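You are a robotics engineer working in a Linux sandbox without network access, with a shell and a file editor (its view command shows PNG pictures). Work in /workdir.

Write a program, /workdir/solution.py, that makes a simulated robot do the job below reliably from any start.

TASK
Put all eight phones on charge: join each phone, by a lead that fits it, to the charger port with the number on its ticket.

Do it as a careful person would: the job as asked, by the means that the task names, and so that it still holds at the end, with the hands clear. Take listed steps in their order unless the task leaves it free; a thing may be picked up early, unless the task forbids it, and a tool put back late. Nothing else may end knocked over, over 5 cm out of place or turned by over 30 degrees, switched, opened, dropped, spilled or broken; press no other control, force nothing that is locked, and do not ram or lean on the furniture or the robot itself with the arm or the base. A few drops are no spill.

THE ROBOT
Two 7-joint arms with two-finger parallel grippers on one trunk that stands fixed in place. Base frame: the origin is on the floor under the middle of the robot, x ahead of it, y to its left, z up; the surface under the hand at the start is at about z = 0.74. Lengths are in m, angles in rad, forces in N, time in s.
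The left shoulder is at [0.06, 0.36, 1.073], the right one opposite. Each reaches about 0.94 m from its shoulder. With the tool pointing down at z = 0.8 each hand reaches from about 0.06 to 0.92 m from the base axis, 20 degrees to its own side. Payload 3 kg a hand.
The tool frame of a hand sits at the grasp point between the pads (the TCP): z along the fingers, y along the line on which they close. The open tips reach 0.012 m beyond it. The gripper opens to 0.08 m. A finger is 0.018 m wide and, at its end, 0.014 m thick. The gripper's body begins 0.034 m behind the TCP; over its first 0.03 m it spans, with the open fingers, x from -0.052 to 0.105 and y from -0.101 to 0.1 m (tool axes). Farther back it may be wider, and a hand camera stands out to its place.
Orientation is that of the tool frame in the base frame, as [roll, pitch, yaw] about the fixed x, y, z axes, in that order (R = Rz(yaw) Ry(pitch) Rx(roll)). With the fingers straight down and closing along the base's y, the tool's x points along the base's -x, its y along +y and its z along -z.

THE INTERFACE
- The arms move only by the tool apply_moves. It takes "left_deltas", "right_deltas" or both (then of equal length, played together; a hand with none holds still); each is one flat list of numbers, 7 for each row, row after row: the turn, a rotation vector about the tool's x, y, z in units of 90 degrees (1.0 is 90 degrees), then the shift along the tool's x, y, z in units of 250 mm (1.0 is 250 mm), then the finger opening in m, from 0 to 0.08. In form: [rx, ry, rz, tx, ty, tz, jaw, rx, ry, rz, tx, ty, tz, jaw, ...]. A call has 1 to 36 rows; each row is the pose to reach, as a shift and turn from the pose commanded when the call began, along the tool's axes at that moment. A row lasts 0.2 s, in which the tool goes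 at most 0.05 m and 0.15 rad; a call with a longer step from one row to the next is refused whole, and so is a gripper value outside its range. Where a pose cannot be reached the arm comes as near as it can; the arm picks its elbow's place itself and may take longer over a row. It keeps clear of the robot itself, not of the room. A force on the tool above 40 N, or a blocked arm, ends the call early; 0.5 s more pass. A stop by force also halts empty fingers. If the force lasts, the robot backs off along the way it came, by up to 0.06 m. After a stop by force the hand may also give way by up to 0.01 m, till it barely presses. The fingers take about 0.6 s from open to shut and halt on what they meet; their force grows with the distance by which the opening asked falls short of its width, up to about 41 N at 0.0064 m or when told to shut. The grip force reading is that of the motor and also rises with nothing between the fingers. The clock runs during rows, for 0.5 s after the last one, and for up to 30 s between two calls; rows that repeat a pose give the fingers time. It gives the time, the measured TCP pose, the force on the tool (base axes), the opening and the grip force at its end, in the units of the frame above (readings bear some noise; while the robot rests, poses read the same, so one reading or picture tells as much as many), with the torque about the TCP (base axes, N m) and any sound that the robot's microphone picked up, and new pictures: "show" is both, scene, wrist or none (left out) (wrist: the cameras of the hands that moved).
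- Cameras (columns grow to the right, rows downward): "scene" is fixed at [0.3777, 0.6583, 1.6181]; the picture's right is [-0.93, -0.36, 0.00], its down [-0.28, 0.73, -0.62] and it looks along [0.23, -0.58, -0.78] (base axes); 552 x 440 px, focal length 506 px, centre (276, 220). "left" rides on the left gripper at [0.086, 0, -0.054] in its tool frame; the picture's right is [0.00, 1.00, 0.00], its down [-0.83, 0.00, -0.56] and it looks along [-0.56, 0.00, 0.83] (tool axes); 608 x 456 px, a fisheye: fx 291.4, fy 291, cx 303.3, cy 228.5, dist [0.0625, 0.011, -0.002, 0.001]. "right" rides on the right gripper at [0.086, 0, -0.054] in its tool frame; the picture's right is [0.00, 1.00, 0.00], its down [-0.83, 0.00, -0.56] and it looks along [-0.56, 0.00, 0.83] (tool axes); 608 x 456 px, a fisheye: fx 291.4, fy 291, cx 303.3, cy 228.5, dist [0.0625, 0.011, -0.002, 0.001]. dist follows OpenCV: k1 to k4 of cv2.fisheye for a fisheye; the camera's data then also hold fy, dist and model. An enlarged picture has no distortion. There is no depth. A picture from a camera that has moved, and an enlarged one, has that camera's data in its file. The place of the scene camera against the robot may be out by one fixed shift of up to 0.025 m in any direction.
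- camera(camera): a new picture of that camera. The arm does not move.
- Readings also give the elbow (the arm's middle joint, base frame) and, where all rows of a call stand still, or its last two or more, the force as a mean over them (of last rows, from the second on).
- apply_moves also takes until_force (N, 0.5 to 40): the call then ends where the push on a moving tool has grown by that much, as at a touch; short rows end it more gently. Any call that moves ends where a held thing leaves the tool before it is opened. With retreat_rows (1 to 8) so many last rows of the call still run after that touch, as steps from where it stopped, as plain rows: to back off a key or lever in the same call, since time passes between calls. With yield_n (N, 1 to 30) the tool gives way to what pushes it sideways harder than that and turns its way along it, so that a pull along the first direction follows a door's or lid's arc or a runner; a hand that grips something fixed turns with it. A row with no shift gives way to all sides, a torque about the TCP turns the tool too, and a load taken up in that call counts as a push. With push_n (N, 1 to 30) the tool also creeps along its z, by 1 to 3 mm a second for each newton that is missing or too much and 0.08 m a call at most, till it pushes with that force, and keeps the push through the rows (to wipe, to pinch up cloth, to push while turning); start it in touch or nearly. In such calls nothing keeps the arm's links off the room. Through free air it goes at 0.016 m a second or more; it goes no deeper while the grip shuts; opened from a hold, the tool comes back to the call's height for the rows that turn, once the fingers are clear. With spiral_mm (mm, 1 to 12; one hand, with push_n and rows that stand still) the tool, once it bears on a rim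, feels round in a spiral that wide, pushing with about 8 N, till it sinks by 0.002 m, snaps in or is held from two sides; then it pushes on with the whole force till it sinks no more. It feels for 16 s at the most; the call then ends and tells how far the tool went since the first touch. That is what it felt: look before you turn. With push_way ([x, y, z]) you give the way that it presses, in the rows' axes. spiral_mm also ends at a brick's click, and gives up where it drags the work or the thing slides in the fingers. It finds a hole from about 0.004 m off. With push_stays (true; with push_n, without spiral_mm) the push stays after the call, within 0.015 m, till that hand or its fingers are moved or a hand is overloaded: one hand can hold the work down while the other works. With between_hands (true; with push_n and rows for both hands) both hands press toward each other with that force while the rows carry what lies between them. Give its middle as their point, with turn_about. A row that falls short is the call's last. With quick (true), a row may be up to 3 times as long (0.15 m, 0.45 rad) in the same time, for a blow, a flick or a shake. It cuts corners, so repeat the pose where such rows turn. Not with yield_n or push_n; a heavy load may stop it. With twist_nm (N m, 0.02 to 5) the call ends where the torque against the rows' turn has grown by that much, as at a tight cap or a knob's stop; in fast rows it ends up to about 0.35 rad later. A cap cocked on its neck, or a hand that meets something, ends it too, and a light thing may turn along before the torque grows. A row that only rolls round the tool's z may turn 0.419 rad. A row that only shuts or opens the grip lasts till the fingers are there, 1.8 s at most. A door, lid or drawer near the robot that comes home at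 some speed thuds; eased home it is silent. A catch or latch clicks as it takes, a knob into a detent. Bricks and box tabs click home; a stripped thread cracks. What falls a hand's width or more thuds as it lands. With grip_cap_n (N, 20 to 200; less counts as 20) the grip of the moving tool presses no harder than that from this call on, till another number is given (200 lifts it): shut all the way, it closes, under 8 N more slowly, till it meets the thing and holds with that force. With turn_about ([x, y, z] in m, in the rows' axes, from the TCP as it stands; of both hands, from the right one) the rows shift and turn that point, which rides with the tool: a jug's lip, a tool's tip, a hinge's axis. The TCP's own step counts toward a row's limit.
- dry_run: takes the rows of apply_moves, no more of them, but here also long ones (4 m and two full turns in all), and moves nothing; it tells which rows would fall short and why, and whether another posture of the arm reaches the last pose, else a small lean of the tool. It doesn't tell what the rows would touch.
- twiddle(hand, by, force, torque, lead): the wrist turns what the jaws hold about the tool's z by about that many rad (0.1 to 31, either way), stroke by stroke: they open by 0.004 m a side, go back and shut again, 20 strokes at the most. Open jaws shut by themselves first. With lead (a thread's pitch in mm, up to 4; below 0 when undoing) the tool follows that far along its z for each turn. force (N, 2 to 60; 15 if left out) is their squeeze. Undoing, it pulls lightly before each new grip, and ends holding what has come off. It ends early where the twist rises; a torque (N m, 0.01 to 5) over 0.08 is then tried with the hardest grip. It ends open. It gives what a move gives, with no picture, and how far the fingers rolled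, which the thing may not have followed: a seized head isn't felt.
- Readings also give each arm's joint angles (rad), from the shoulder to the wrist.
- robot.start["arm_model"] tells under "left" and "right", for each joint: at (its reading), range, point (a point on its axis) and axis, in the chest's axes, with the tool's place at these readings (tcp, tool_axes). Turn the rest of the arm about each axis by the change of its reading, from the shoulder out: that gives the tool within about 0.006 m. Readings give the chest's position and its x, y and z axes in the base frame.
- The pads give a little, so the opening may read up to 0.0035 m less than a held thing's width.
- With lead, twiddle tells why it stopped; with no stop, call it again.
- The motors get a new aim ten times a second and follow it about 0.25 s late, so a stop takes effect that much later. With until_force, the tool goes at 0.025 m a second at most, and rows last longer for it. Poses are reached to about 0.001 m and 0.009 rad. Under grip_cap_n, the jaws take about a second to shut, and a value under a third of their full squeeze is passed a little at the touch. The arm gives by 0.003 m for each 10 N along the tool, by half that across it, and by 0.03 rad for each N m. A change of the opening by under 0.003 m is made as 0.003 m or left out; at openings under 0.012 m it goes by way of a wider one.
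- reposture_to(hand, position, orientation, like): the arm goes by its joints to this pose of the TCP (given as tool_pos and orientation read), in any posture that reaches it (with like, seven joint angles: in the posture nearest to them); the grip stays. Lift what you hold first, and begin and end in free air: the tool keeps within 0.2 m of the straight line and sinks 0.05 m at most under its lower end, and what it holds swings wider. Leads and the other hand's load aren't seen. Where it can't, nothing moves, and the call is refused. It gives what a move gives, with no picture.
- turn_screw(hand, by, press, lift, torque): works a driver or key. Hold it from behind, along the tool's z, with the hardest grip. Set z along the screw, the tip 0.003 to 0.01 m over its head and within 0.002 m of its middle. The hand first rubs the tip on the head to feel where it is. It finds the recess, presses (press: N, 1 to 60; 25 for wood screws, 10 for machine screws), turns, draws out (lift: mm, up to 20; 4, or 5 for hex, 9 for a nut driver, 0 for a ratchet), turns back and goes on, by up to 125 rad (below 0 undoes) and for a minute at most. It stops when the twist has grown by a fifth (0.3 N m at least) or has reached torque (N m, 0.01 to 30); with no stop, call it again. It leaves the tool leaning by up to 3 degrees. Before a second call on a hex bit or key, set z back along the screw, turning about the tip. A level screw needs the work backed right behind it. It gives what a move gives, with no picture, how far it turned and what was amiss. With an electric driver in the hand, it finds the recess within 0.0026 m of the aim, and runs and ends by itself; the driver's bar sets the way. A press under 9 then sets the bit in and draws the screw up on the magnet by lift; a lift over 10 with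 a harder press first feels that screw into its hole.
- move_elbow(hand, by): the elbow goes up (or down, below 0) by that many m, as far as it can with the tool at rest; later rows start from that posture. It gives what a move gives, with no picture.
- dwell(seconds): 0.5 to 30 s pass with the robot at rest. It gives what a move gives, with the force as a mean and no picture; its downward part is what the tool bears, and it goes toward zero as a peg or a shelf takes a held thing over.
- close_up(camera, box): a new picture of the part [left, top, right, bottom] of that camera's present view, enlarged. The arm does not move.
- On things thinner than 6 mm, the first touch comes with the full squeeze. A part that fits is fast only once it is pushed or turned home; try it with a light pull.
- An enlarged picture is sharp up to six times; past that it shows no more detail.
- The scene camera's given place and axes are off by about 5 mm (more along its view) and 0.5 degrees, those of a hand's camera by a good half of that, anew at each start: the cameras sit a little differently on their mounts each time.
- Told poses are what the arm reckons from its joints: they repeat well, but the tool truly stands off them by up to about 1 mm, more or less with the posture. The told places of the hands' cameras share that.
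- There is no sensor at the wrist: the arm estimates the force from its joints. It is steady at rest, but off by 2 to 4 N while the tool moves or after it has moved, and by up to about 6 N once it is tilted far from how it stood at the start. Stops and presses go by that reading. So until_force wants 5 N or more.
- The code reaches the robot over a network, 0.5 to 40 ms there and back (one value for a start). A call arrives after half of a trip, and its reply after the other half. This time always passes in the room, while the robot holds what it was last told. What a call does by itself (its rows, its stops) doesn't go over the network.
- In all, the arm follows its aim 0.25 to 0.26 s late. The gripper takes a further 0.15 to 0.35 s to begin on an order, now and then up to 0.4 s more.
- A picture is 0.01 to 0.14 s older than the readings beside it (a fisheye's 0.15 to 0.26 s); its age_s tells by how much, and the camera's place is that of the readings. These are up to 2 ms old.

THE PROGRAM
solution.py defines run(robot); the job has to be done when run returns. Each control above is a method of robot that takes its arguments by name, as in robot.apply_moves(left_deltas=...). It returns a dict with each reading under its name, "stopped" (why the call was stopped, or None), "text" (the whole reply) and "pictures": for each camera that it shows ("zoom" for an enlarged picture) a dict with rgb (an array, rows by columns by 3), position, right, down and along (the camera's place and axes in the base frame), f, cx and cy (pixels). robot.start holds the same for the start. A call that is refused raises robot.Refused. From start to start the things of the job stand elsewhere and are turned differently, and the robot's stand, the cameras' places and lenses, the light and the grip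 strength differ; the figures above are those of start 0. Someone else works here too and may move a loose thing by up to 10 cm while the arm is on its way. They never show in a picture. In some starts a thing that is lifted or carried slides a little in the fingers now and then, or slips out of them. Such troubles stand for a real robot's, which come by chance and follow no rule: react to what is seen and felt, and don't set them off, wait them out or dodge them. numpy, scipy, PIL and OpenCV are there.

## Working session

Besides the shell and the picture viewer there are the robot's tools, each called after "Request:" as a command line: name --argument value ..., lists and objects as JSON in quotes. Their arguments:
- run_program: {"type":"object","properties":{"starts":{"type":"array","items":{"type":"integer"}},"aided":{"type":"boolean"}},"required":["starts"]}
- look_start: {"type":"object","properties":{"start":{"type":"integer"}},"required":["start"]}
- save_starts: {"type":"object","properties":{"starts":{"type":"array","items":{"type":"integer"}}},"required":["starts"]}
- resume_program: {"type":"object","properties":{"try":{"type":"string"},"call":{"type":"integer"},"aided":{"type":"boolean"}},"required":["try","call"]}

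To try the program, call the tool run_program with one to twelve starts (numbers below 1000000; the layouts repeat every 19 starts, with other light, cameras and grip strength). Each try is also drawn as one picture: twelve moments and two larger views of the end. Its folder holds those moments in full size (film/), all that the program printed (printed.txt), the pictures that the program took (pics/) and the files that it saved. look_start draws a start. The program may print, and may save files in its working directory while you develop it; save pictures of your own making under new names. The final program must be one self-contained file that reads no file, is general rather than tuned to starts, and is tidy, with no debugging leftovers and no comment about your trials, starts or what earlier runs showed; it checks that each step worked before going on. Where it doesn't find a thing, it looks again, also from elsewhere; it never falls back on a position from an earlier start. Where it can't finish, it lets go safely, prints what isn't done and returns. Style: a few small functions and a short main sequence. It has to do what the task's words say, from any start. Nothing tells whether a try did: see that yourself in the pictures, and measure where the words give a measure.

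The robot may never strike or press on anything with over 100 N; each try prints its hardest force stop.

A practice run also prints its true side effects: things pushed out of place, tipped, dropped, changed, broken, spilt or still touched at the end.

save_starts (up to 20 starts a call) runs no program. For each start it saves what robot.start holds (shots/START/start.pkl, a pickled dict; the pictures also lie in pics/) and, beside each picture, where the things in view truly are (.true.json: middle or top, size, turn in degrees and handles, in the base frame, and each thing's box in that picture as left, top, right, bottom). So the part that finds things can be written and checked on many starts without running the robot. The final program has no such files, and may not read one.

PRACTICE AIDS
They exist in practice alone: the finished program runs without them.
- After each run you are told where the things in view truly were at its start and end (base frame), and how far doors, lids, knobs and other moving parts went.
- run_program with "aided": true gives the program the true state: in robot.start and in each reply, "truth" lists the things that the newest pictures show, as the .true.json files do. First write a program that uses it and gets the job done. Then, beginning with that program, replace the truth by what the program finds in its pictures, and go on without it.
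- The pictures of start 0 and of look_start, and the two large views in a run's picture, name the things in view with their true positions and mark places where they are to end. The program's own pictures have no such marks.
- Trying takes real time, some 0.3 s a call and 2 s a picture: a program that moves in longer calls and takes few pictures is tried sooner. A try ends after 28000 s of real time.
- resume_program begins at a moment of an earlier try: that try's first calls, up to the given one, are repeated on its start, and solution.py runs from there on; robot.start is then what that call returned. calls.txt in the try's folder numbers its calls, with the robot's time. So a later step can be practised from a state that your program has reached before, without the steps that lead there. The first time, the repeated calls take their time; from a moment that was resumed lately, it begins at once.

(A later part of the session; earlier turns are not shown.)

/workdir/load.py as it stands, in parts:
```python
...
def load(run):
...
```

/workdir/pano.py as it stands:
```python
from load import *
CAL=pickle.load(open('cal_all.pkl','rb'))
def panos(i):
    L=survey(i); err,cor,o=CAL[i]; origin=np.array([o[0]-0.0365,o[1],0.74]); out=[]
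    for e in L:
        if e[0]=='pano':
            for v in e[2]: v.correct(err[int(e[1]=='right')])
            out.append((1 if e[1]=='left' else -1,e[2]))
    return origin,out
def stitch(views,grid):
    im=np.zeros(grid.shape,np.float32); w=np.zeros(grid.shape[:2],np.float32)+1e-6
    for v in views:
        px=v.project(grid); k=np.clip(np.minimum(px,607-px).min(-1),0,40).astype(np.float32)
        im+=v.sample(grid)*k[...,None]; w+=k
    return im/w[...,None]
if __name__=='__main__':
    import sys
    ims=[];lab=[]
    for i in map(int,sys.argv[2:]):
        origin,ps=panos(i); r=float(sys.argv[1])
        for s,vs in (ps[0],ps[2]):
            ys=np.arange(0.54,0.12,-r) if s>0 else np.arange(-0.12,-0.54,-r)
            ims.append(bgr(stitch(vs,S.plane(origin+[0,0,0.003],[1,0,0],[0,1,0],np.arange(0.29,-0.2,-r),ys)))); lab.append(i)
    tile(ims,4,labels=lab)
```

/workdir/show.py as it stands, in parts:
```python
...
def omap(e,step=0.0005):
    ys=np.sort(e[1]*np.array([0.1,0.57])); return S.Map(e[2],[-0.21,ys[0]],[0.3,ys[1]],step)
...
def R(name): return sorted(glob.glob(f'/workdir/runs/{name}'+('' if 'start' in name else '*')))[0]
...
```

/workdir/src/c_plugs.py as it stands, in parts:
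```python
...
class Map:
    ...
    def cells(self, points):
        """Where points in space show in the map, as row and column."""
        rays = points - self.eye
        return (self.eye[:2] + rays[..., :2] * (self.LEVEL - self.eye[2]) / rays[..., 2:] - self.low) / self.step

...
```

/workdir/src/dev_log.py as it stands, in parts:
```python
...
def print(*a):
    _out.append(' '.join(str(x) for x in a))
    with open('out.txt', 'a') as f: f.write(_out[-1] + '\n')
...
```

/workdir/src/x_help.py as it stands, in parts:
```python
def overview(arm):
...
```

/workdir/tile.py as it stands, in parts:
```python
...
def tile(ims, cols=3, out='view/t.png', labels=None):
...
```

```bash
cd /workdir && cat src/e_plan.py src/f_hands.py
```

```text
# ---------------------------------------------------------------- where the hand can grip

WALL = 0.325
OUTLINE = np.array([a + 1j * b for a in (-0.026, 0.026) for b in span(0.102, 0.006)]
                   + [a + 1j * b for a in np.arange(-0.105, 0.053, 0.0062) for b in (-0.017, 0.017)])
FINGERS = np.array([a + 1j * b for a in (-0.009, 0.009) for b in (-0.028, 0.028)])


def flat(points):
    """Places on the table as complex numbers."""
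    return np.asarray(points)[..., :2] @ [1, 1j]


def spot(place, z=0.0):
    return np.stack([place.real, place.imag, z + 0 * place.real], axis=-1)


def hand_fits(places, yaws, margin=0.005):
    """Whether the upright hand can reach the table there: clear of the wall, of the rack and of plugs in it."""
    places, turns = np.asarray(places)[..., None], np.exp(1j * np.asarray(yaws))[..., None]
    body, fingers = places + turns * OUTLINE, places + turns * FINGERS
    x, y = body.real + margin, abs(body.imag) - margin
    hits = (x > WALL) | ((x > 0.097) & (y < 0.186)) | ((x > 0.06) & (y < 0.14))
    low_hits = (fingers.real + margin > -0.003) & (abs(fingers.imag) - margin < 0.186)
    return ~hits.any(-1) & ~low_hits.any(-1) & (wrap(yaws) > -1.7) & (wrap(yaws) < 2.6)


class Table:
    """What lies on one side of the rack."""

    def __init__(self, scene, plugged=None):
        self.scene, self.plugs = scene, scene.plugs()
        self.leads = find_leads(scene, self.plugs, plugged)

    def cables_round(self, plug):
        """Points of the cables, but for the plug's own start, along and across the plug."""
        points = [flat(spine(lead, 0.001)) for lead in self.leads]
        points = [p[70:] if lead.plugs[0] is plug else p[:-70] if lead.plugs[1] is plug else p for p, lead in zip(points, self.leads)]
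        return (np.concatenate([[9], *points]) - flat(plug.pos)) * np.exp(-1j * plug.heading)

    def can_grip(self, plug):
        """Whether the plug lies flat and free, with room for the fingers and the hand."""
        cables, half = self.cables_round(plug), plug.kind.width / 2
        crossed = (cables.real > -BODY - RELIEF - 0.004) & (cables.real < BODY + 0.003) & (abs(cables.imag) < np.where(cables.real < -BODY - 0.002, 0.003, half))
        others = np.array([flat(p.pos) + np.exp(1j * p.heading) * (a + 0.5j * b * p.kind.width) for p in self.plugs if p is not plug
                           for a in span(0.018, 0.006) for b in (-1, 1)] + [9])
        others = (others - flat(plug.pos)) * np.exp(-1j * plug.heading)
        crowded = (abs(others.real - GRIP_AT) < 0.011) & (abs(others.imag) < half + 0.018)
        return not crossed.any() and not crowded.any() and hand_fits(flat(plug.pos), plug.heading)

    def finger_gaps(self, plug):
        """The gaps to leave on the plug's right and left: narrow where a cable could get between finger and plug."""
        cables = self.cables_round(plug)
        beside = cables.imag[abs(cables.real - GRIP_AT) < 0.011]
        return [0.0012 if np.any(abs(side * beside - plug.kind.width / 2 - 0.003) < 0.004) else 0.003 for side in (-1, 1)]

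    def clutter(self, lead):
        """A map of what else than this lead lies on the table."""
        own = np.zeros(self.scene.light.shape, np.uint8)
        for points, width in [(spine(lead), 0.008)] + [(p.pos[:2] + np.outer([-0.012, 0.014], p.axes[:2, 0]), 0.024) for p in lead.plugs if p]:
            cv2.polylines(own, [np.int32((points - self.scene.low)[:, ::-1] / self.scene.step)], False, 1, round(width / self.scene.step))
        return np.float32(np.where(on_table(self.scene.grid), self.scene.covered * (1 - own), 0))

    def crowding(self, lead):
        """A map of how bad each place is to leave one of this lead's plugs at."""
        near = cv2.GaussianBlur(self.clutter(lead), (0, 0), 0.014 / self.scene.step)
        return 20 * near + 10 * ~on_table(self.scene.grid, 0.012) + 1.5 * ~on_table(self.scene.grid, 0.035)

    def plan_drag(self, lead, plug, anchor=None):
        """Where to grip the lead's cable and where to pull it, so that the plug comes to lie free: (place, yaw) twice."""
        path = flat(spine(lead, STRIDE))[::1 if plug is lead.plugs[0] else -1]
        whole = LEAD_LENGTH + 2 * (BODY + RELIEF + 0.009)
        other = lead.plugs[plug is lead.plugs[0]]
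        clutter, crowding = self.clutter(lead), self.crowding(lead)
        goals = flat(plane([0, 0], [1, 0], [0, np.sign(plug.pos[1])], np.arange(-0.15, 0.26, 0.02), np.arange(0.2, 0.5, 0.02))).ravel()
        pads = np.add.outer(span(0.011, 0.001), 1j * span(0.022, 0.001))
        best = (np.inf,)
        for i in range(11, min(len(path) - 11, 60), 2):
            place, yaw = path[i], wrap(2 * np.angle(path[i + 2] - path[i - 2])) / 2
            own = (np.r_[path[:max(i - 6, 0)], path[i + 7:]] - place) * np.exp(-1j * yaw)
            if not (hand_fits(place, yaw) and on_table(spot(place), 0.01)):
                continue
            cost = 0.3 * self.scene.at(clutter, spot(place + pads * np.exp(1j * yaw))).sum() + 10 * np.any((abs(own.real) < 0.011) & (abs(own.imag) < 0.023))
            cost += 6 * i * STRIDE + 5 * abs(goals - place)
            yaws = yaw + np.clip(wrap(2 * (np.angle(goals - place) - yaw)) / 2, -0.8, 0.8)
            for share in (0.33, 0.67, 1):
                cost += 99 * ~hand_fits(place + share * (goals - place), yaw + share * (yaws - yaw))
            for end, length in ((plug, i * STRIDE - 0.009), (other, whole - i * STRIDE - 0.009)):
                if end:
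                    away = flat(end.pos) - goals
                    pulled = abs(away) > length
                    places = np.where(pulled, goals + away * length / abs(away), flat(end.pos))
                    headings = end.heading + wrap(np.angle(away) - end.heading) * ramp(abs(away) - length, 0, 0.04)
                    faults = self.scene.at(crowding, spot(places)) + 6 * ~hand_fits(places, headings) + 2 * ~hand_fits(places, headings, 0.025)
                    cost += faults + 20 * (abs(away) < length + 0.015) if end is plug else 0.5 * faults
                else:
                    cost += 99 * (abs(goals - flat(anchor)) > length - 0.1)
            best = min(best, (cost.min(), i, goals[cost.argmin()], yaws[cost.argmin()], place, yaw))
        if best[0] > 90:
            raise Failed('a cable offers no place to grip and pull it')
        print('drag plan', best)
        return best[4], best[5], best[2], best[3]

    def free_place(self, lead, anchor):
        """A free place to put a plug of this lead down, pointing ahead, within reach of anchor."""
        places = flat(self.scene.grid[::20, ::20]).ravel()
        cost = self.scene.at(self.crowding(lead), spot(places)) + 99 * ~hand_fits(places, 0 * places.real, 0.012)
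        return places[np.argmin(cost + 8 * abs(places - flat(anchor)) + 20 * (abs(places - flat(anchor)) > 0.33))]

# ---------------------------------------------------------------- handling

GRIP_AT = -0.002        # where the fingers take a plug, from the middle of its body
FAR = 0.79              # farther from the shoulder than this, the hand has to lean forward


def survey(arm, plugged=None):
    """Look down on this arm's side of the table."""
    arm.jaw = 0.03
    if arm.pos[2] < 0.17:
        arm.shift((0.18 - arm.pos[2]) * UP)
    arm.move(np.array([0.11, arm.side * 0.335, 0.39]), tool_axes(0, -0.35), rest=2)
    xs, ys = (-0.21, 0.045, 0.3), np.sort(arm.side * np.array([0.1, 0.335, 0.57]))
    views = [arm.look(plane([0, 0, 0], [1, 0, 0], [0, 1, 0], xs[i:i + 2], ys[j:j + 2]), 0.004) for i in (0, 1) for j in (0, 1)]
    table = Table(Map(views, [xs[0], ys[0]], [xs[2], ys[2]], 0.0005), plugged)
    note('over', arm.side, views, table.plugs, [l.path for l in table.leads], plugged)
    return table


def hover(arm, place, axes):
    """Bring the hand over a place on the table."""
    arm.go(spot(place, 0.16), axes)
    arm.go(spot(place, 0.06), axes, rest=2)


def touch_down(arm, place, axes, height):
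    """Lower the hand to the table, slowly and by feel at the end."""
    arm.go(spot(place, height + 0.016), axes, step=0.02)
    arm.move(spot(place, height), axes, until_force=7, rest=1)


def let_go(arm):
    """Open the fingers a little and draw the hand straight up."""
    arm.grip(min(arm.width + 0.005, 0.08))
    arm.shift(0.045 * UP, step=0.02)


def take_plug(arm, table, plug, lean):
    """Grip a plug and raise it; gives its tip's place in the tool frame."""
    gaps = table.finger_gaps(plug)
    arm.jaw = plug.kind.width + sum(gaps)
    hover(arm, flat(plug.pos), tool_axes(plug.heading))
    view = arm.look(plug.pos, 0.04)
    seen = Map([view], plug.pos[:2] - 0.045, plug.pos[:2] + 0.045, 0.00025).refine(plug)
    note('close', view, seen); print('close', seen.kind.name, seen.pos - plug.pos, round(seen.heading - plug.heading, 3), round(seen.score, 1), round(plug.score, 1), gaps)
    if seen.score < 0.65 * plug.score or np.linalg.norm(seen.pos - plug.pos) > 0.008:
        raise Failed('the plug is no longer where it was seen')
    place = flat(seen.pos + seen.axes @ [GRIP_AT, (gaps[1] - gaps[0]) / 2, 0])
    height = FINGER_TIP + 0.0006 + 0.009 * np.sin(lean)
    touch_down(arm, place, tool_axes(seen.heading, lean), height)
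    print('down', arm.pos - spot(place, height), arm.force, arm.reply['stopped'] is not None)
    if arm.pos[2] > height + 0.0042:
        raise Failed('a finger came down on something')
    arm.grip(0)
    print('width', arm.width)
    if abs(arm.width - plug.kind.width + 0.0012) > 0.0011:
        raise Failed('the fingers did not close on the plug alone')
    tip = (seen.pos + (BODY + plug.kind.tip) * seen.axes[:, 0] - arm.pos) @ arm.axes * [1, 0, 1]
    arm.go(arm.pos + 0.02 * UP, step=0.01)
    arm.go(arm.pos + [-0.015, 0, 0.035], step=0.02, rest=1)
    note('hand', arm.look(arm.pos + arm.axes @ [-0.002, 0, 0.008], 0.022), plug.kind, arm.pos, arm.axes, tip)
    return tip


def drag(arm, table, lead, plug, anchor=None):
    """Pull a lead by its cable till the plug lies free."""
    place, yaw, goal, goal_yaw = table.plan_drag(lead, plug, anchor)
    note('drag', place, yaw, goal, goal_yaw)
    arm.jaw = 0.013
    hover(arm, place, tool_axes(yaw))
    touch_down(arm, place, tool_axes(yaw), FINGER_TIP + 0.0002)
    z = arm.pos[2]
    arm.grip(0)
    print('cable', z, arm.width)
    if not 0.0008 < arm.width < 0.0045:
        raise Failed('the fingers did not close on the cable alone')
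    arm.go(spot(place, 0.03), step=0.01)
    arm.go(spot(goal, 0.034), tool_axes(goal_yaw), step=0.02)
    touch_down(arm, goal, tool_axes(goal_yaw), 0.018)
    let_go(arm)


def carry(arm, goal, axes):
    """Bring the held plug over the rack to a place before its port."""
    y = abs(arm.pos[1])
    arm.go([min(arm.pos[0], 0.12), arm.side * min(y, max(y - 0.05, 0.32)), 0.14], step=0.03)
    arm.go([goal[0] - 0.012, goal[1], max(goal[2] + 0.025, 0.12)], axes, step=0.03)
    arm.go(goal + [-0.004, 0, 0.02], axes, step=0.03)
    arm.move(goal, axes, until_force=8, rest=2)


def insert(arm, kind, tip, port, lean):
    """Push the held plug home; gives whether it snapped in."""
    axes = tool_axes(0, lean)
    at_face = port - axes @ tip
    carry(arm, at_face - [0.007, 0, 0], axes)
    view = arm.look(arm.pos + arm.axes @ [-0.006, 0, 0.008], 0.026)
    seen, score = find_port(view, port, kind.name)
    note('port', view, kind, arm.pos, arm.axes, tip, port); print('port', seen - port, round(score, 2), arm.pos - at_face, arm.width)
    arm.move(at_face + [0.006, 0, 0], axes, until_force=6, step=0.005)
    print('touch', arm.reply['stopped'] is not None, arm.pos - at_face, arm.heard('snap'))
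    if not arm.reply['stopped']:
        return False
    arm.shift(np.zeros(3), rest=1, push_n=27, push_way=arm.axes[0].tolist(), spiral_mm=3)
    print('push', (arm.reply['stopped'] or '')[29:60], arm.pos - at_face, arm.heard('snap'))
    return arm.heard('snap')


def put_down(arm, place, lean):
    """Take the held plug away from its port and lay it on the table."""
    axes = tool_axes(0, lean)
    arm.shift([-0.018, 0, 0], step=0.005)
    arm.go([min(arm.pos[0], 0.17), arm.pos[1], max(arm.pos[2], 0.12)], axes, step=0.03)
    arm.go(spot(place - 0.05, 0.12), axes, step=0.03)
    arm.go(spot(place, 0.06), axes, step=0.02)
    touch_down(arm, place, axes, 0.019)
    arm.move(spot(place, 0.013), axes, until_force=5, rest=1)
    let_go(arm)


def plug_in(arm, table, lead, plug, port, anchor):
    """Take a plug from the table and push it into port."""
    base = arm.origin + arm.frame @ port
    lean = 0.14 * (np.hypot(base[0] - 0.06, base[1] - arm.side * 0.36) > FAR)
    tip = take_plug(arm, table, plug, lean)
    if not insert(arm, plug.kind, tip, port, lean):
        put_down(arm, table.free_place(lead, anchor), lean)
        raise Failed(f'the {plug.kind.name} plug did not snap in')
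    let_go(arm)
    note('done', arm.look(port - [0.02, 0, 0], 0.04))
```

```bash
cd /workdir && cat src/g_job.py src/dev_log.py src/dev_main.py show.py load.py
```

```text
# ---------------------------------------------------------------- the job

Phone = namedtuple('Phone', 'number kind port')


def find_phones(arm, numbers):
    """The phones on this arm's side, each with the kind and place of its port; the lower row first, outer ones first."""
    phones = []
    for slot in sorted(np.nonzero(SLOTS[:, 1] * arm.side > 0)[0], key=lambda i: (SLOTS[i, 0], -abs(SLOTS[i, 1]))):
        if not phones:
            arm.go(SLOTS[slot] + [-0.05, 0, 0.2], tool_axes())
        arm.go(SLOTS[slot] + [-0.05, 0, 0.06], tool_axes(), rest=2)
        view = arm.look(SLOTS[slot] + 0.006 * UP, 0.03)
        finds = {name: find_port(view, SLOTS[slot] + height * UP, name) for name, height in PORT_HEIGHTS.items()}
        name = max(finds, key=lambda name: finds[name][1])
        note('phone', view, slot); print('phone', numbers[slot], finds)
        phones.append(Phone(numbers[slot], name, finds[name][0]))
    return phones


def start_lead(arm, phones):
    """One step toward getting a lead into one of the phones; gives the phone and the lead's shade once one is in."""
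    table = survey(arm)
    choices = []
    for lead, burden in zip(table.leads, burdens(table.scene, table.leads)):
        fitting = [phone for phone in phones if phone.kind == lead.plugs[1].kind.name]
        awkward = [plug for plug, fine in zip(lead.plugs, (hand_fits(flat(lead.plugs[0].pos), lead.plugs[0].heading), table.can_grip(lead.plugs[1]))) if not fine]
        if fitting:
            choices.append((3 * burden + len(awkward) + 0.7 * phones.index(fitting[0]), lead, fitting[0], awkward))
    print('choices', [(round(c[0], 1), c[1].plugs[1].pos[:2], len(c[3])) for c in choices])
    if not choices:
        raise Failed('no lead for the remaining phones is in sight')
    _, lead, phone, awkward = min(choices, key=lambda choice: choice[0])
    if awkward:
        return drag(arm, table, lead, awkward[0])
    plug_in(arm, table, lead, lead.plugs[1], phone.port, lead.plugs[0].pos)
    return phone, lead.plugs[0].kind.shade


def finish_lead(arm, phone, shade):
    """One step toward getting the other end of the phone's lead into the charger; gives whether it is in."""
    table = survey(arm, shade)
    print('costs', table.scene.costs)
    leads = [lead for lead in table.leads if lead.plugs[1] is None]
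    if not leads:
        raise Failed('the other end of the lead is not in sight')
    plug = leads[0].plugs[0]
    if not table.can_grip(plug):
        return drag(arm, table, leads[0], plug, phone.port)
    plug_in(arm, table, leads[0], plug, CHARGER_PORTS[phone.number - 1], phone.port)
    return True


def persist(arm, step, *arguments):
    """Repeat a step till it gives a result, letting go after each failure."""
    for _ in range(7):
        try:
            result = step(arm, *arguments)
            if result:
                return result
        except Failed as failure:
            print(f'{failure}; looking again')
            let_go(arm)
    raise Failed('too many attempts')


def charge_side(arm, phones):
    """Connect the phones one by one, taking each off the list."""
    while phones:
        phone, shade = persist(arm, start_lead, phones)
        persist(arm, finish_lead, phone, shade)
        phones[:] = [other for other in phones if other is not phone]
        print('== done', phone.number, round(arm.reply['time']))
        rackview(arm)


def run(robot):
    arms = [Arm(robot, 'left'), Arm(robot, 'right')]
    locate_rack(arms)
    numbers = calibrate(arms)
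    save_state(arms)
    for arm in arms:
        phones = find_phones(arm, numbers)
        try:
            charge_side(arm, phones)
        except Failed as failure:
            print(f'Not on charge: tickets {[int(phone.number) for phone in phones]} ({failure})')
        park(arm)

# ================= development only
import pickle, json, time
np.set_printoptions(precision=4, suppress=True, linewidth=170)
LOG = []
_zooms = [0]
_vinit = View.__init__
def _vi(self, picture, arm):
    _vinit(self, picture, arm); self.index = _zooms[0]; _zooms[0] += 1
View.__init__ = _vi
View.__getstate__ = lambda self: {k: v for k, v in self.__dict__.items() if k != 'rgb'}
def note(tag, *data):
    LOG.append((tag,) + data)
def dump():
    class P(pickle.Pickler):
        def persistent_id(self, o):
            if isinstance(o, View): return ('view', {k: v for k, v in o.__dict__.items() if k != 'rgb'})
            if isinstance(o, Kind): return ('kind', KINDS.index(o))
            if type(o).__module__ == View.__module__ and hasattr(o, '__dict__') and not isinstance(o, type):
                return ('obj', type(o).__name__, {k: v for k, v in o.__dict__.items() if k not in ('robot', 'lens', 'reply')})
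    with open('log.pkl', 'wb') as f: P(f).dump(LOG)
_out = []
def print(*a):
    _out.append(' '.join(str(x) for x in a))
    with open('out.txt', 'a') as f: f.write(_out[-1] + '\n')
def save_state(arms, extra=None):
    pickle.dump(([(a.origin, a.frame, a.mount_error, a.mount_pos, a.mount_axes, {k: v for k, v in a.lens.items()}) for a in arms], extra), open('state.pkl', 'wb'))
def load_state(robot, run):
    st, extra = pickle.load(open('/workdir/runs/%s/state.pkl' % run, 'rb')); arms = []
    for name, (o, f, e, mp, ma, lens) in zip(('left', 'right'), st):
        a = Arm.__new__(Arm); a.robot, a.name, a.side = robot, name, 1 if name == 'left' else -1
        a.reply, a.lens, a.mount_error, a.mount_pos, a.mount_axes = robot.start, lens, e, mp, ma
        a.use_frame(o, f); a.jaw = round(a.width, 3); arms.append(a)
    return arms, extra
def rackview(arm):
    arm.shift([-0.03, 0, max(0.22 - arm.pos[2], 0)])
    arm.move(np.array([0.12, arm.side * 0.1, 0.36]), tool_axes(0, -0.25), rest=2)
    note('rackview', arm.look([[x, arm.side * y, z] for x, z in ((-0.14, 0), (0.23, 0.14)) for y in (-0.06, 0.25)]))
_play = Arm.play
def _p(self, rows, **o):
    r = _play(self, rows, **o); _calls[0] += 1
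    hs = [l for l in r['text'].splitlines() if l.startswith('heard') and 'snap' not in l]
    if hs or (r['stopped'] and not o): print('  !!', round(r['time'], 1), self.name, self.pos, r['stopped'], hs)
    return r
_calls = [0]
Arm.play = _p
_run = run
def run(robot):
    try: _run(robot)
    finally: dump()
from dplugs import *
import sys
S.note=lambda *a:None
def omap(e,step=0.0005):
    ys=np.sort(e[1]*np.array([0.1,0.57])); return S.Map(e[2],[-0.21,ys[0]],[0.3,ys[1]],step)
def up(v,k=1.0): return np.ascontiguousarray(cv2.resize(bgr(v.rgb)[::-1,::-1],None,fx=k,fy=k,interpolation=cv2.INTER_AREA))
def R(name): return sorted(glob.glob(f'/workdir/runs/{name}'+('' if 'start' in name else '*')))[0]
if __name__=='__main__':
    L=load(R(sys.argv[1])); tags=sys.argv[2].split(','); ims=[]; lab=[]
    k=float(sys.argv[4]) if len(sys.argv)>4 else 0.7
    lo,hi=(map(int,sys.argv[5].split(':')) if len(sys.argv)>5 else (0,9999))
    for n,e in enumerate(L):
        if e[0] not in tags or not lo<=n<hi: continue
        if e[0]=='over':
            d=L[n+1] if n+1<len(L) and L[n+1][0]=='drag' else None
            ims.append(draw(omap(e),e[3],list(e[4])+([S.spot(np.array([d[1],d[3]]))] if d else []),scale=0.6*k,marks=[S.spot(d[1])] if d else []))
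        else: ims.append(up(e[1],k))
        lab.append(n)
    tile(ims,int(sys.argv[3]),labels=lab)
import pickle, glob, cv2, numpy as np, types, os
from tile import tile
np.set_printoptions(precision=4, suppress=True, linewidth=170)
S = types.ModuleType('S')
for f in sorted(glob.glob('/workdir/src/[a-h]_*.py')):
    exec(compile(open(f).read(), f, 'exec'), S.__dict__)
class LazyView(S.View):
    def __init__(self): pass
    def __getattr__(self, k):
        if k == 'rgb':
            self.rgb = np.ascontiguousarray(cv2.imread(self.path)[:, :, ::-1]); return self.rgb
        raise AttributeError(k)
def load(run):
    run = glob.glob(run)[0] if not os.path.isdir(run) else run
    zs = sorted(glob.glob(run + '/pics/*_zoom.png'), key=lambda f: int(os.path.basename(f).split('_')[0]))
    class U(pickle.Unpickler):
        def persistent_load(self, pid):
            if pid[0] == 'view':
                v = LazyView(); v.__dict__.update(pid[1]); v.path = zs[v.index] if v.index < len(zs) else None; return v
            if pid[0] == 'kind': return S.KINDS[pid[1]]
            o = object.__new__(getattr(S, pid[1])); o.__dict__.update(pid[2]); return o
    return U(open(run + '/log.pkl', 'rb')).load()
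def bgr(a): return np.ascontiguousarray(np.clip(a, 0, 255).astype(np.uint8)[..., ::-1])
def survey(i): return load(glob.glob(f'/workdir/runs/00[678]_start{i}')[0])
```

```bash
cd /workdir && ls runs/013_start0 runs/013_start0/film && python show.py 013 rackview 4 0.8
```

```text
runs/013_start0:
calls.txt
film
film.png
log.pkl
out.txt
pics
printed.txt
solution.py
state.pkl

runs/013_start0/film:
00_0s.png
01_35s.png
02_69s.png
03_105s.png
04_163s.png
05_237s.png
06_294s.png
07_410s.png
08_582s.png
09_724s.png
10_846s.png
11_970s.png
```

View /workdir/view/t.png

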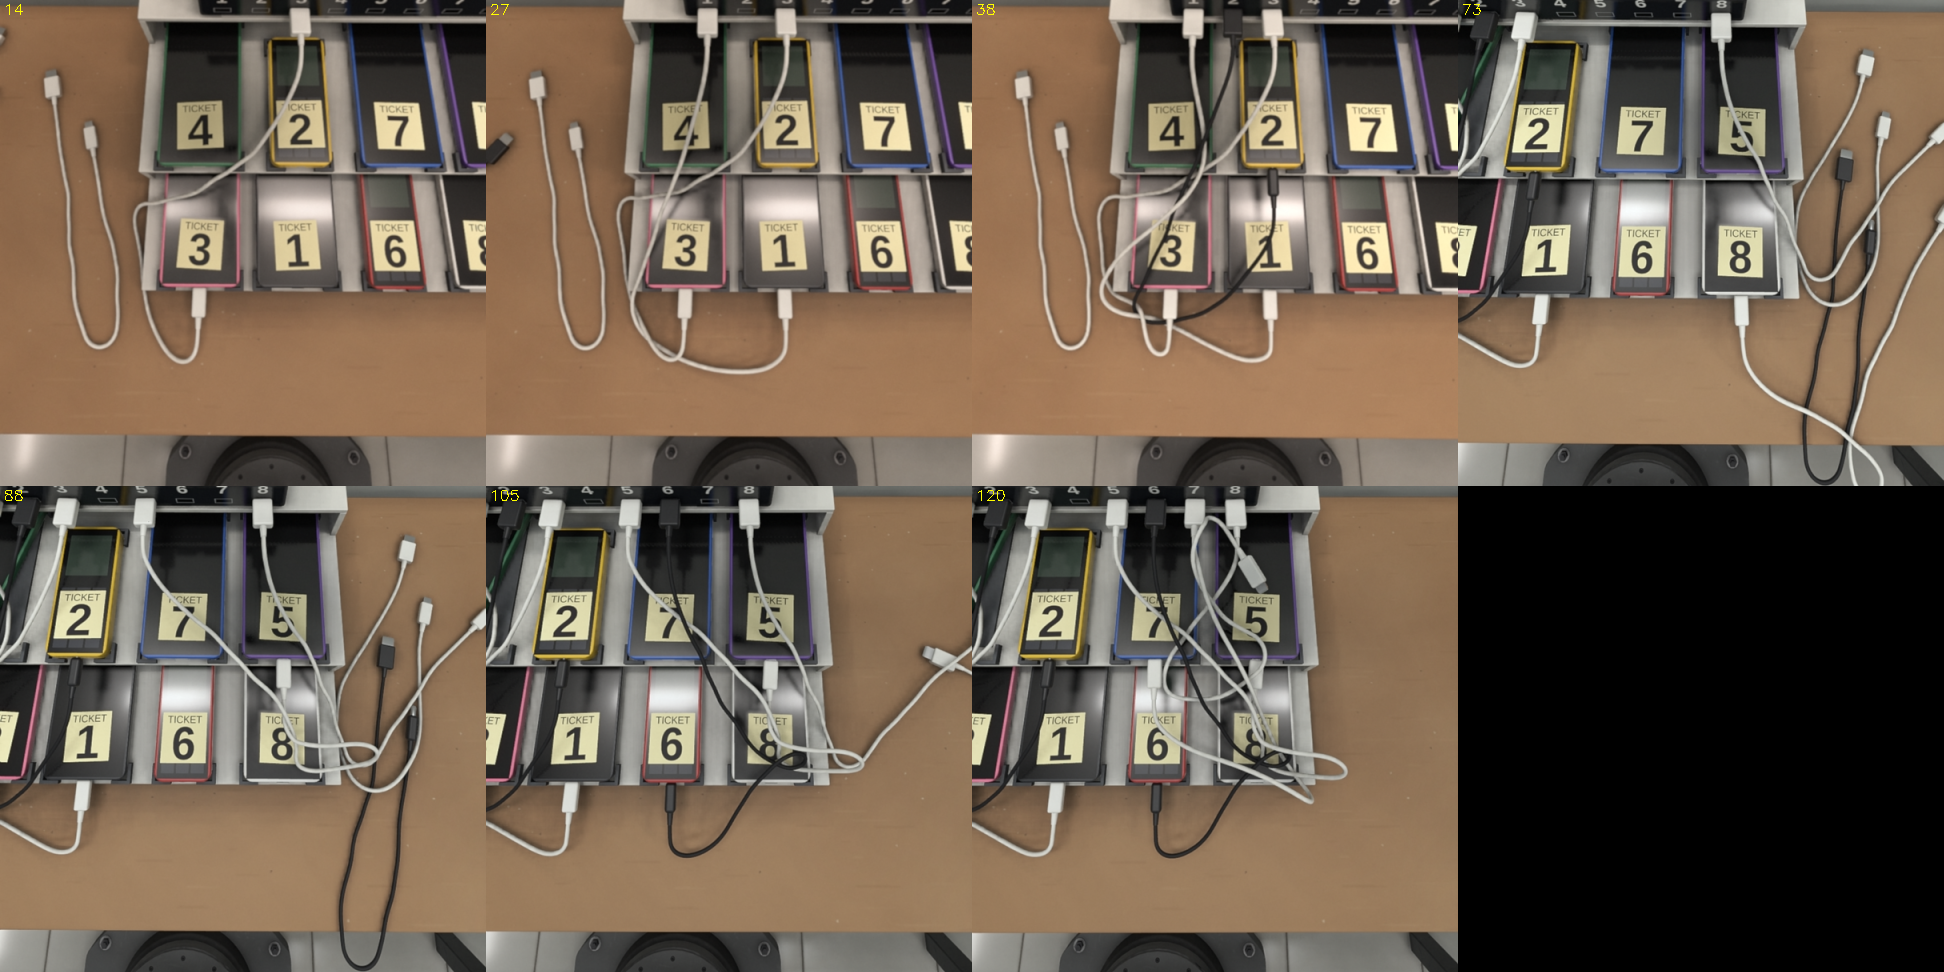

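```bash
cd /workdir && python show.py 013 over 4 0.8 58:100 && grep -n -A14 'phone 8' runs/013_start0/out.txt | cut -c1-200 | head -50
```

```text
94:phone 8 {'C': (array([ 0.    , -0.1324,  0.0294]), np.float32(1.0638082)), 'round': (array([ 0.    , -0.1339,  0.0301]), np.float32(0.3264676))}
95-phone 6 {'C': (array([ 0.    , -0.0426,  0.0312]), np.float32(0.11030133)), 'round': (array([ 0.    , -0.0446,  0.0317]), np.float32(0.5686456))}
96-phone 5 {'C': (array([ 0.1   , -0.1322,  0.0793]), np.float32(0.51000345)), 'round': (array([ 0.1   , -0.1308,  0.0808]), np.float32(0.13980639))}
97-phone 7 {'C': (array([ 0.1   , -0.0446,  0.0795]), np.float32(0.4644344)), 'round': (array([ 0.1   , -0.0463,  0.0815]), np.float32(0.025998797))}
98-choices [(np.float64(3.0), array([ 0.153 , -0.3583]), 0), (np.float64(0.0), array([ 0.1721, -0.4604]), 0), (np.float64(2.0), array([ 0.1606, -0.2917]), 2), (np.float64(8.7), array([ 0.0452, -0.2622
99-close C [-0.0002  0.0003  0.    ] 0.004 4.4 4.2 [0.003, 0.003]
100-down [-0.0011 -0.0007 -0.0001] [0.9996 0.6007 0.2   ] False
101-width 0.0107
102-port [0.     0.0001 0.0001] 0.72 [-0.0069 -0.0003 -0.0006] 0.0107
103-touch True [-0.0012  0.0001  0.0005] False
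104-push : it sank and bears again, or i [ 0.0068 -0.0004  0.0012] True
105-costs [array([[ 9.0778, 12.3223, 32.0843, 28.8769,  2.5021],
106-       [32.6478,  3.4672, 39.4216, 28.2386,  1.8912]]), array([[20.3734]])]
107-close A [-0.0011  0.0002  0.    ] -0.004 6.1 6.3 [0.003, 0.003]
108-down [-0.0004 -0.     -0.0003] [-0.2994 -0.9002  1.8   ] False
```

View /workdir/view/t.png

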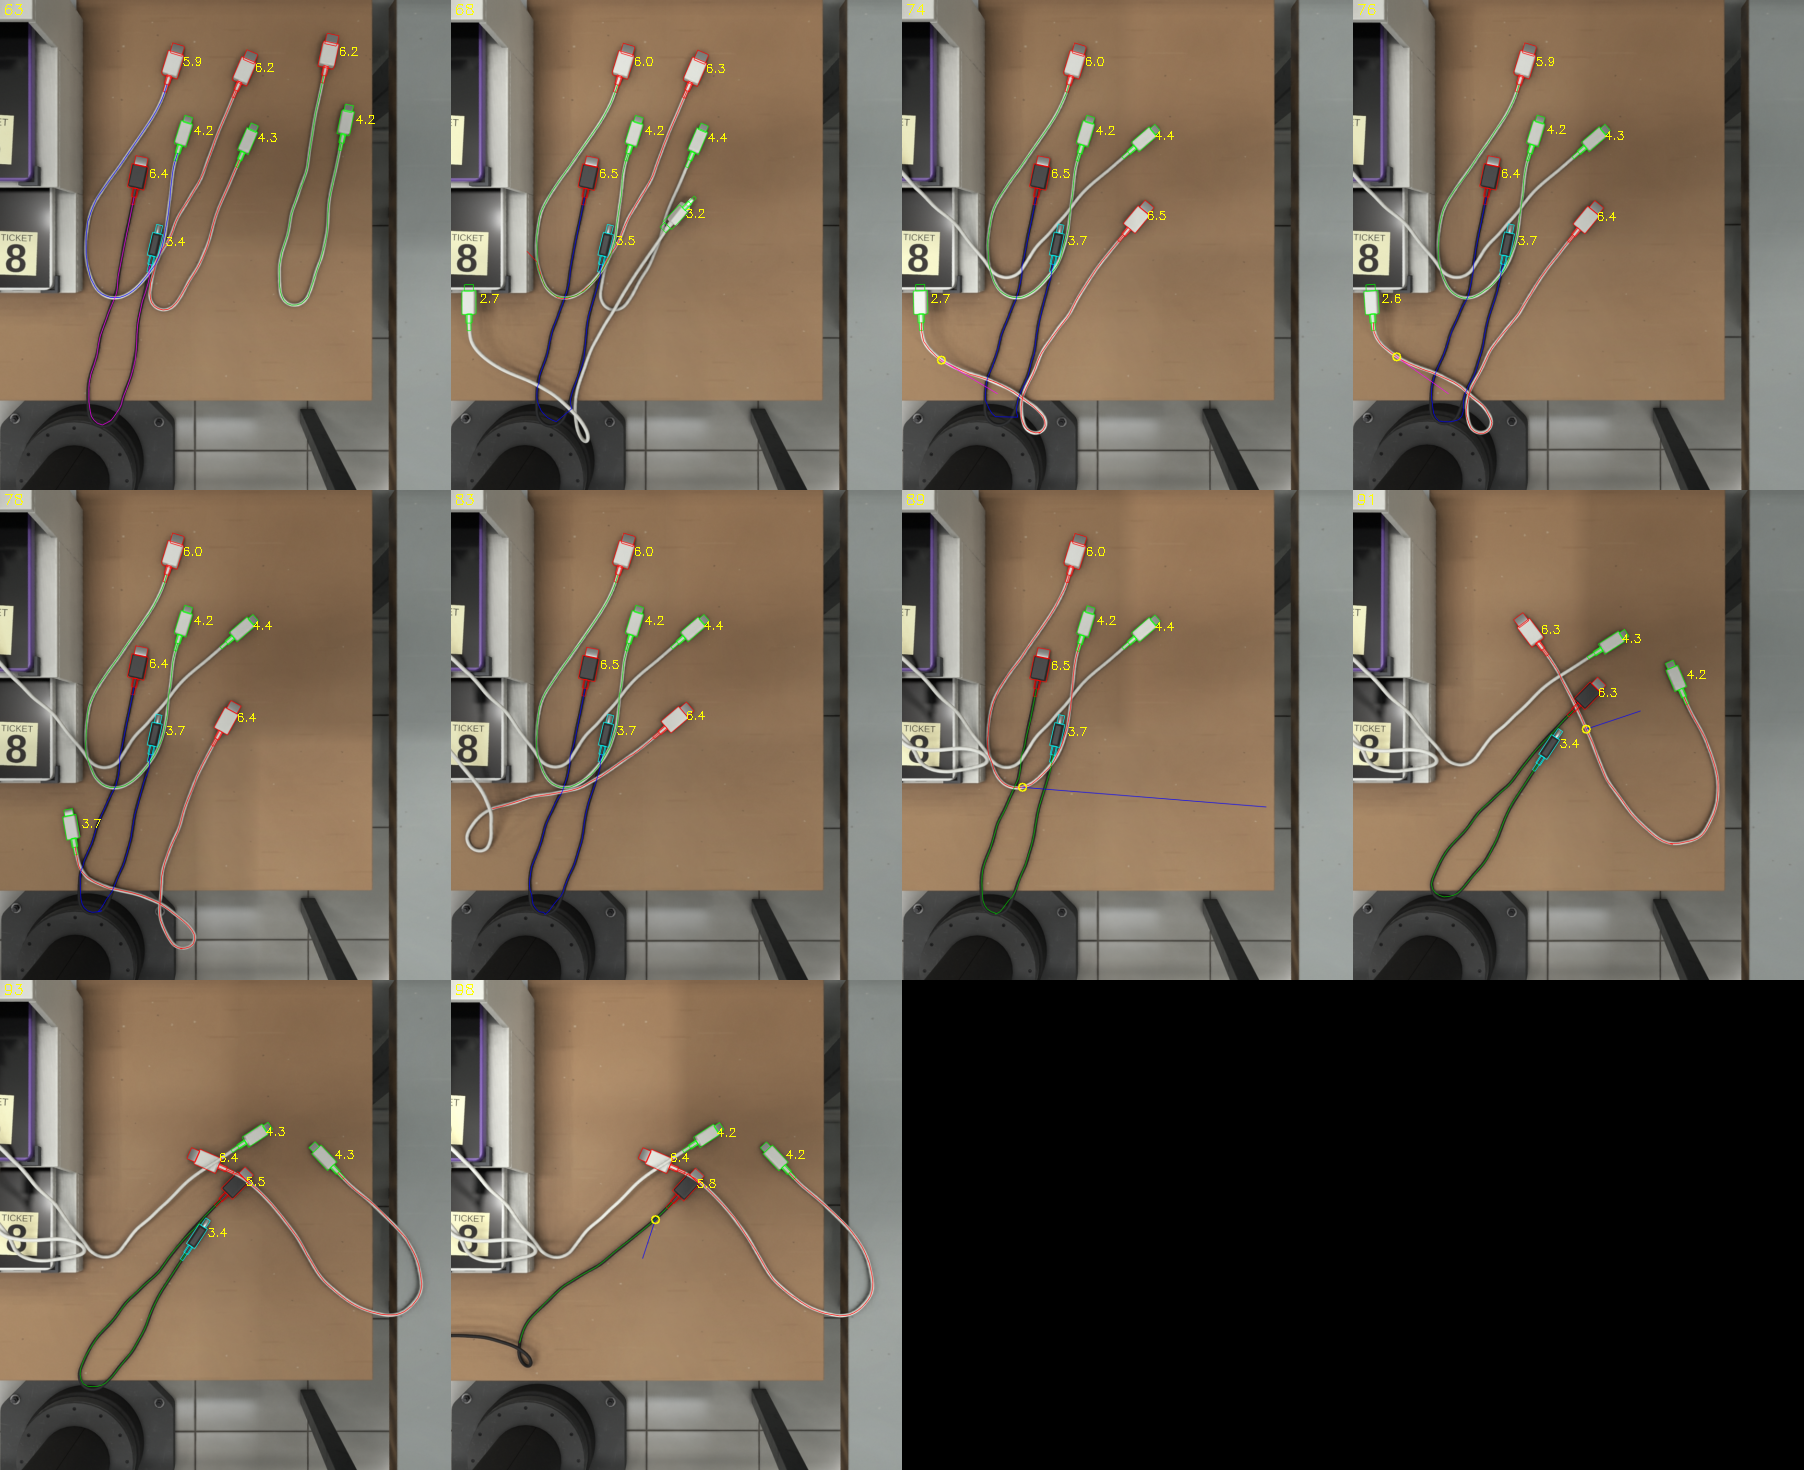

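```bash
cd /workdir && cat dplugs.py && python -c "
from show import *
L=load(R('013'))
e=L[68]; m=omap(e,0.00025)
for p in e[3]: print(p.kind.name,p.kind.shade,p.pos,p.heading,p.score)
p=[p for p in e[3] if abs(p.score-3.2)<0.06][0]
c=np.int32(m.cells(p.pos)); im=bgr(m.rgb[c[0]-200:c[0]+200,c[1]-200:c[1]+200])[::-1,::-1]
tile([cv2.resize(im,None,fx=2,fy=2)],1)
"
```

```text
from pano import *
import time
def mask_fingers(m):
    m.odds[:,(m.grid[...,0]>0.19)&(abs(m.grid[...,1])>0.41)]=-0.3
    return m
def old_map(i,k,step=0.0005):
    o,ps=panos(i); s,vs=ps[k]
    for v in vs: v.pos=v.pos-o
    return mask_fingers(S.Map(vs,[-0.2,0.12 if s>0 else -0.54],[0.3,0.54 if s>0 else -0.12],step))
def draw(m,plugs=(),paths=(),scale=0.5,marks=()):
    im=bgr(m.rgb)
    for p in plugs:
        for sh,c in p.parts():
            cv2.polylines(im,[cv2.convexHull(np.int32(m.cells(c)[:,::-1]*16))],True,{'A':(0,0,255),'C':(0,255,0),'round':(255,255,0)}[p.kind.name],max(1,int(0.8/scale)),cv2.LINE_AA,4)
    for k,q in enumerate(paths):
        cv2.polylines(im,[np.int32((q[:,:2]-m.low)[:,::-1]/m.step*16)],False,[(0,0,255),(0,200,0),(255,0,0),(255,0,255),(0,255,255),(255,255,0)][k%6],max(1,int(0.8/scale)),cv2.LINE_AA,4)
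    for q in marks: cv2.circle(im,tuple(int(a) for a in (np.array(q[:2])-m.low)[::-1]/m.step),int(4/scale),(0,255,255),max(1,int(1/scale)))
    im=np.ascontiguousarray(cv2.resize(im,None,fx=scale,fy=scale,interpolation=cv2.INTER_AREA)[::-1,::-1])
    for p in plugs:
        r,c=m.cells(p.pos)*scale; cv2.putText(im,'%.1f'%getattr(p,'score',0),(int(im.shape[1]-c+10),int(im.shape[0]-r)),0,0.4,(0,255,255),1)
    return im
if __name__=='__main__':
    import sys
    ims=[]
    for i in map(int,sys.argv[1:]):
        for k in (0,2):
            t=time.time(); m=old_map(i,k); ps=m.plugs(); print(i,k,len(ps),round(time.time()-t,1),' '.join(p.kind.name[0]+'%.1f'%p.score for p in ps)); ims.append(draw(m,ps))
    tile(ims,4)
A 1 [ 0.1154 -0.2439  0.004 ] -0.19999365848619988 6.485357284545898
A 0 [ 0.225  -0.3546  0.004 ] -0.404464275509854 6.2786126136779785
A 0 [ 0.232  -0.2799  0.004 ] -0.29356857412380366 5.969892978668213
C 0 [ 0.1528 -0.3574  0.0035] -0.4030610315152807 4.376736164093018
C 0 [ 0.1605 -0.2913  0.0035] -0.29836695506915056 4.242227077484131
round 1 [ 0.0452 -0.2619  0.005 ] -0.23667193058939784 3.4905917644500732
C 0 [ 0.0739 -0.3343  0.0035] 2.3647136230510055 3.173311710357666
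C 0 [-0.015  -0.1194  0.0035] 0.0038765427881686243 2.748667001724243
```

View /workdir/view/t.png

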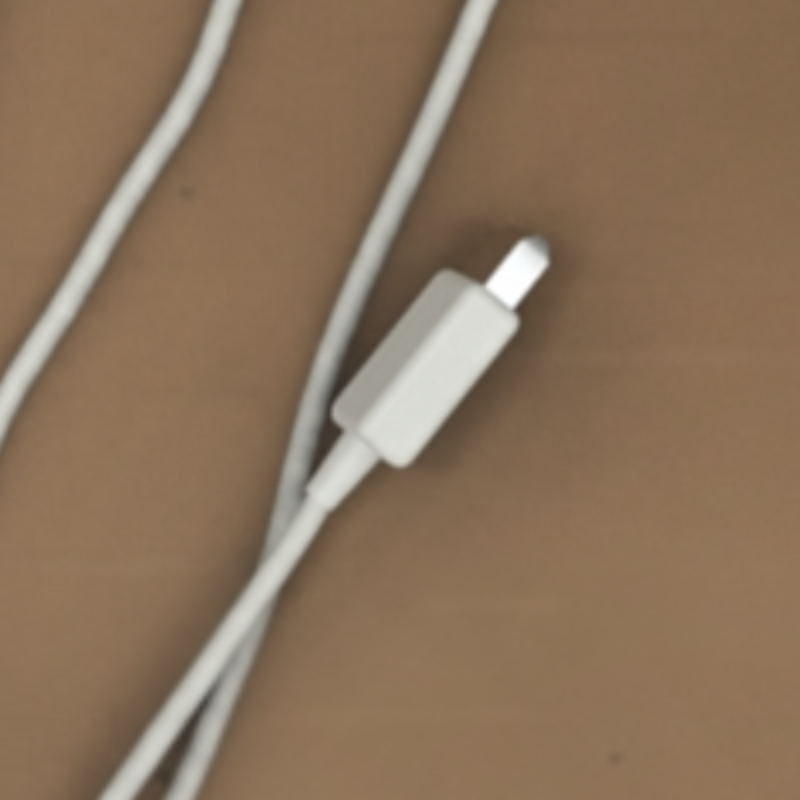

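```bash
cd /workdir
python show.py 013 port 6 0.55
```

```text
(no output)
```

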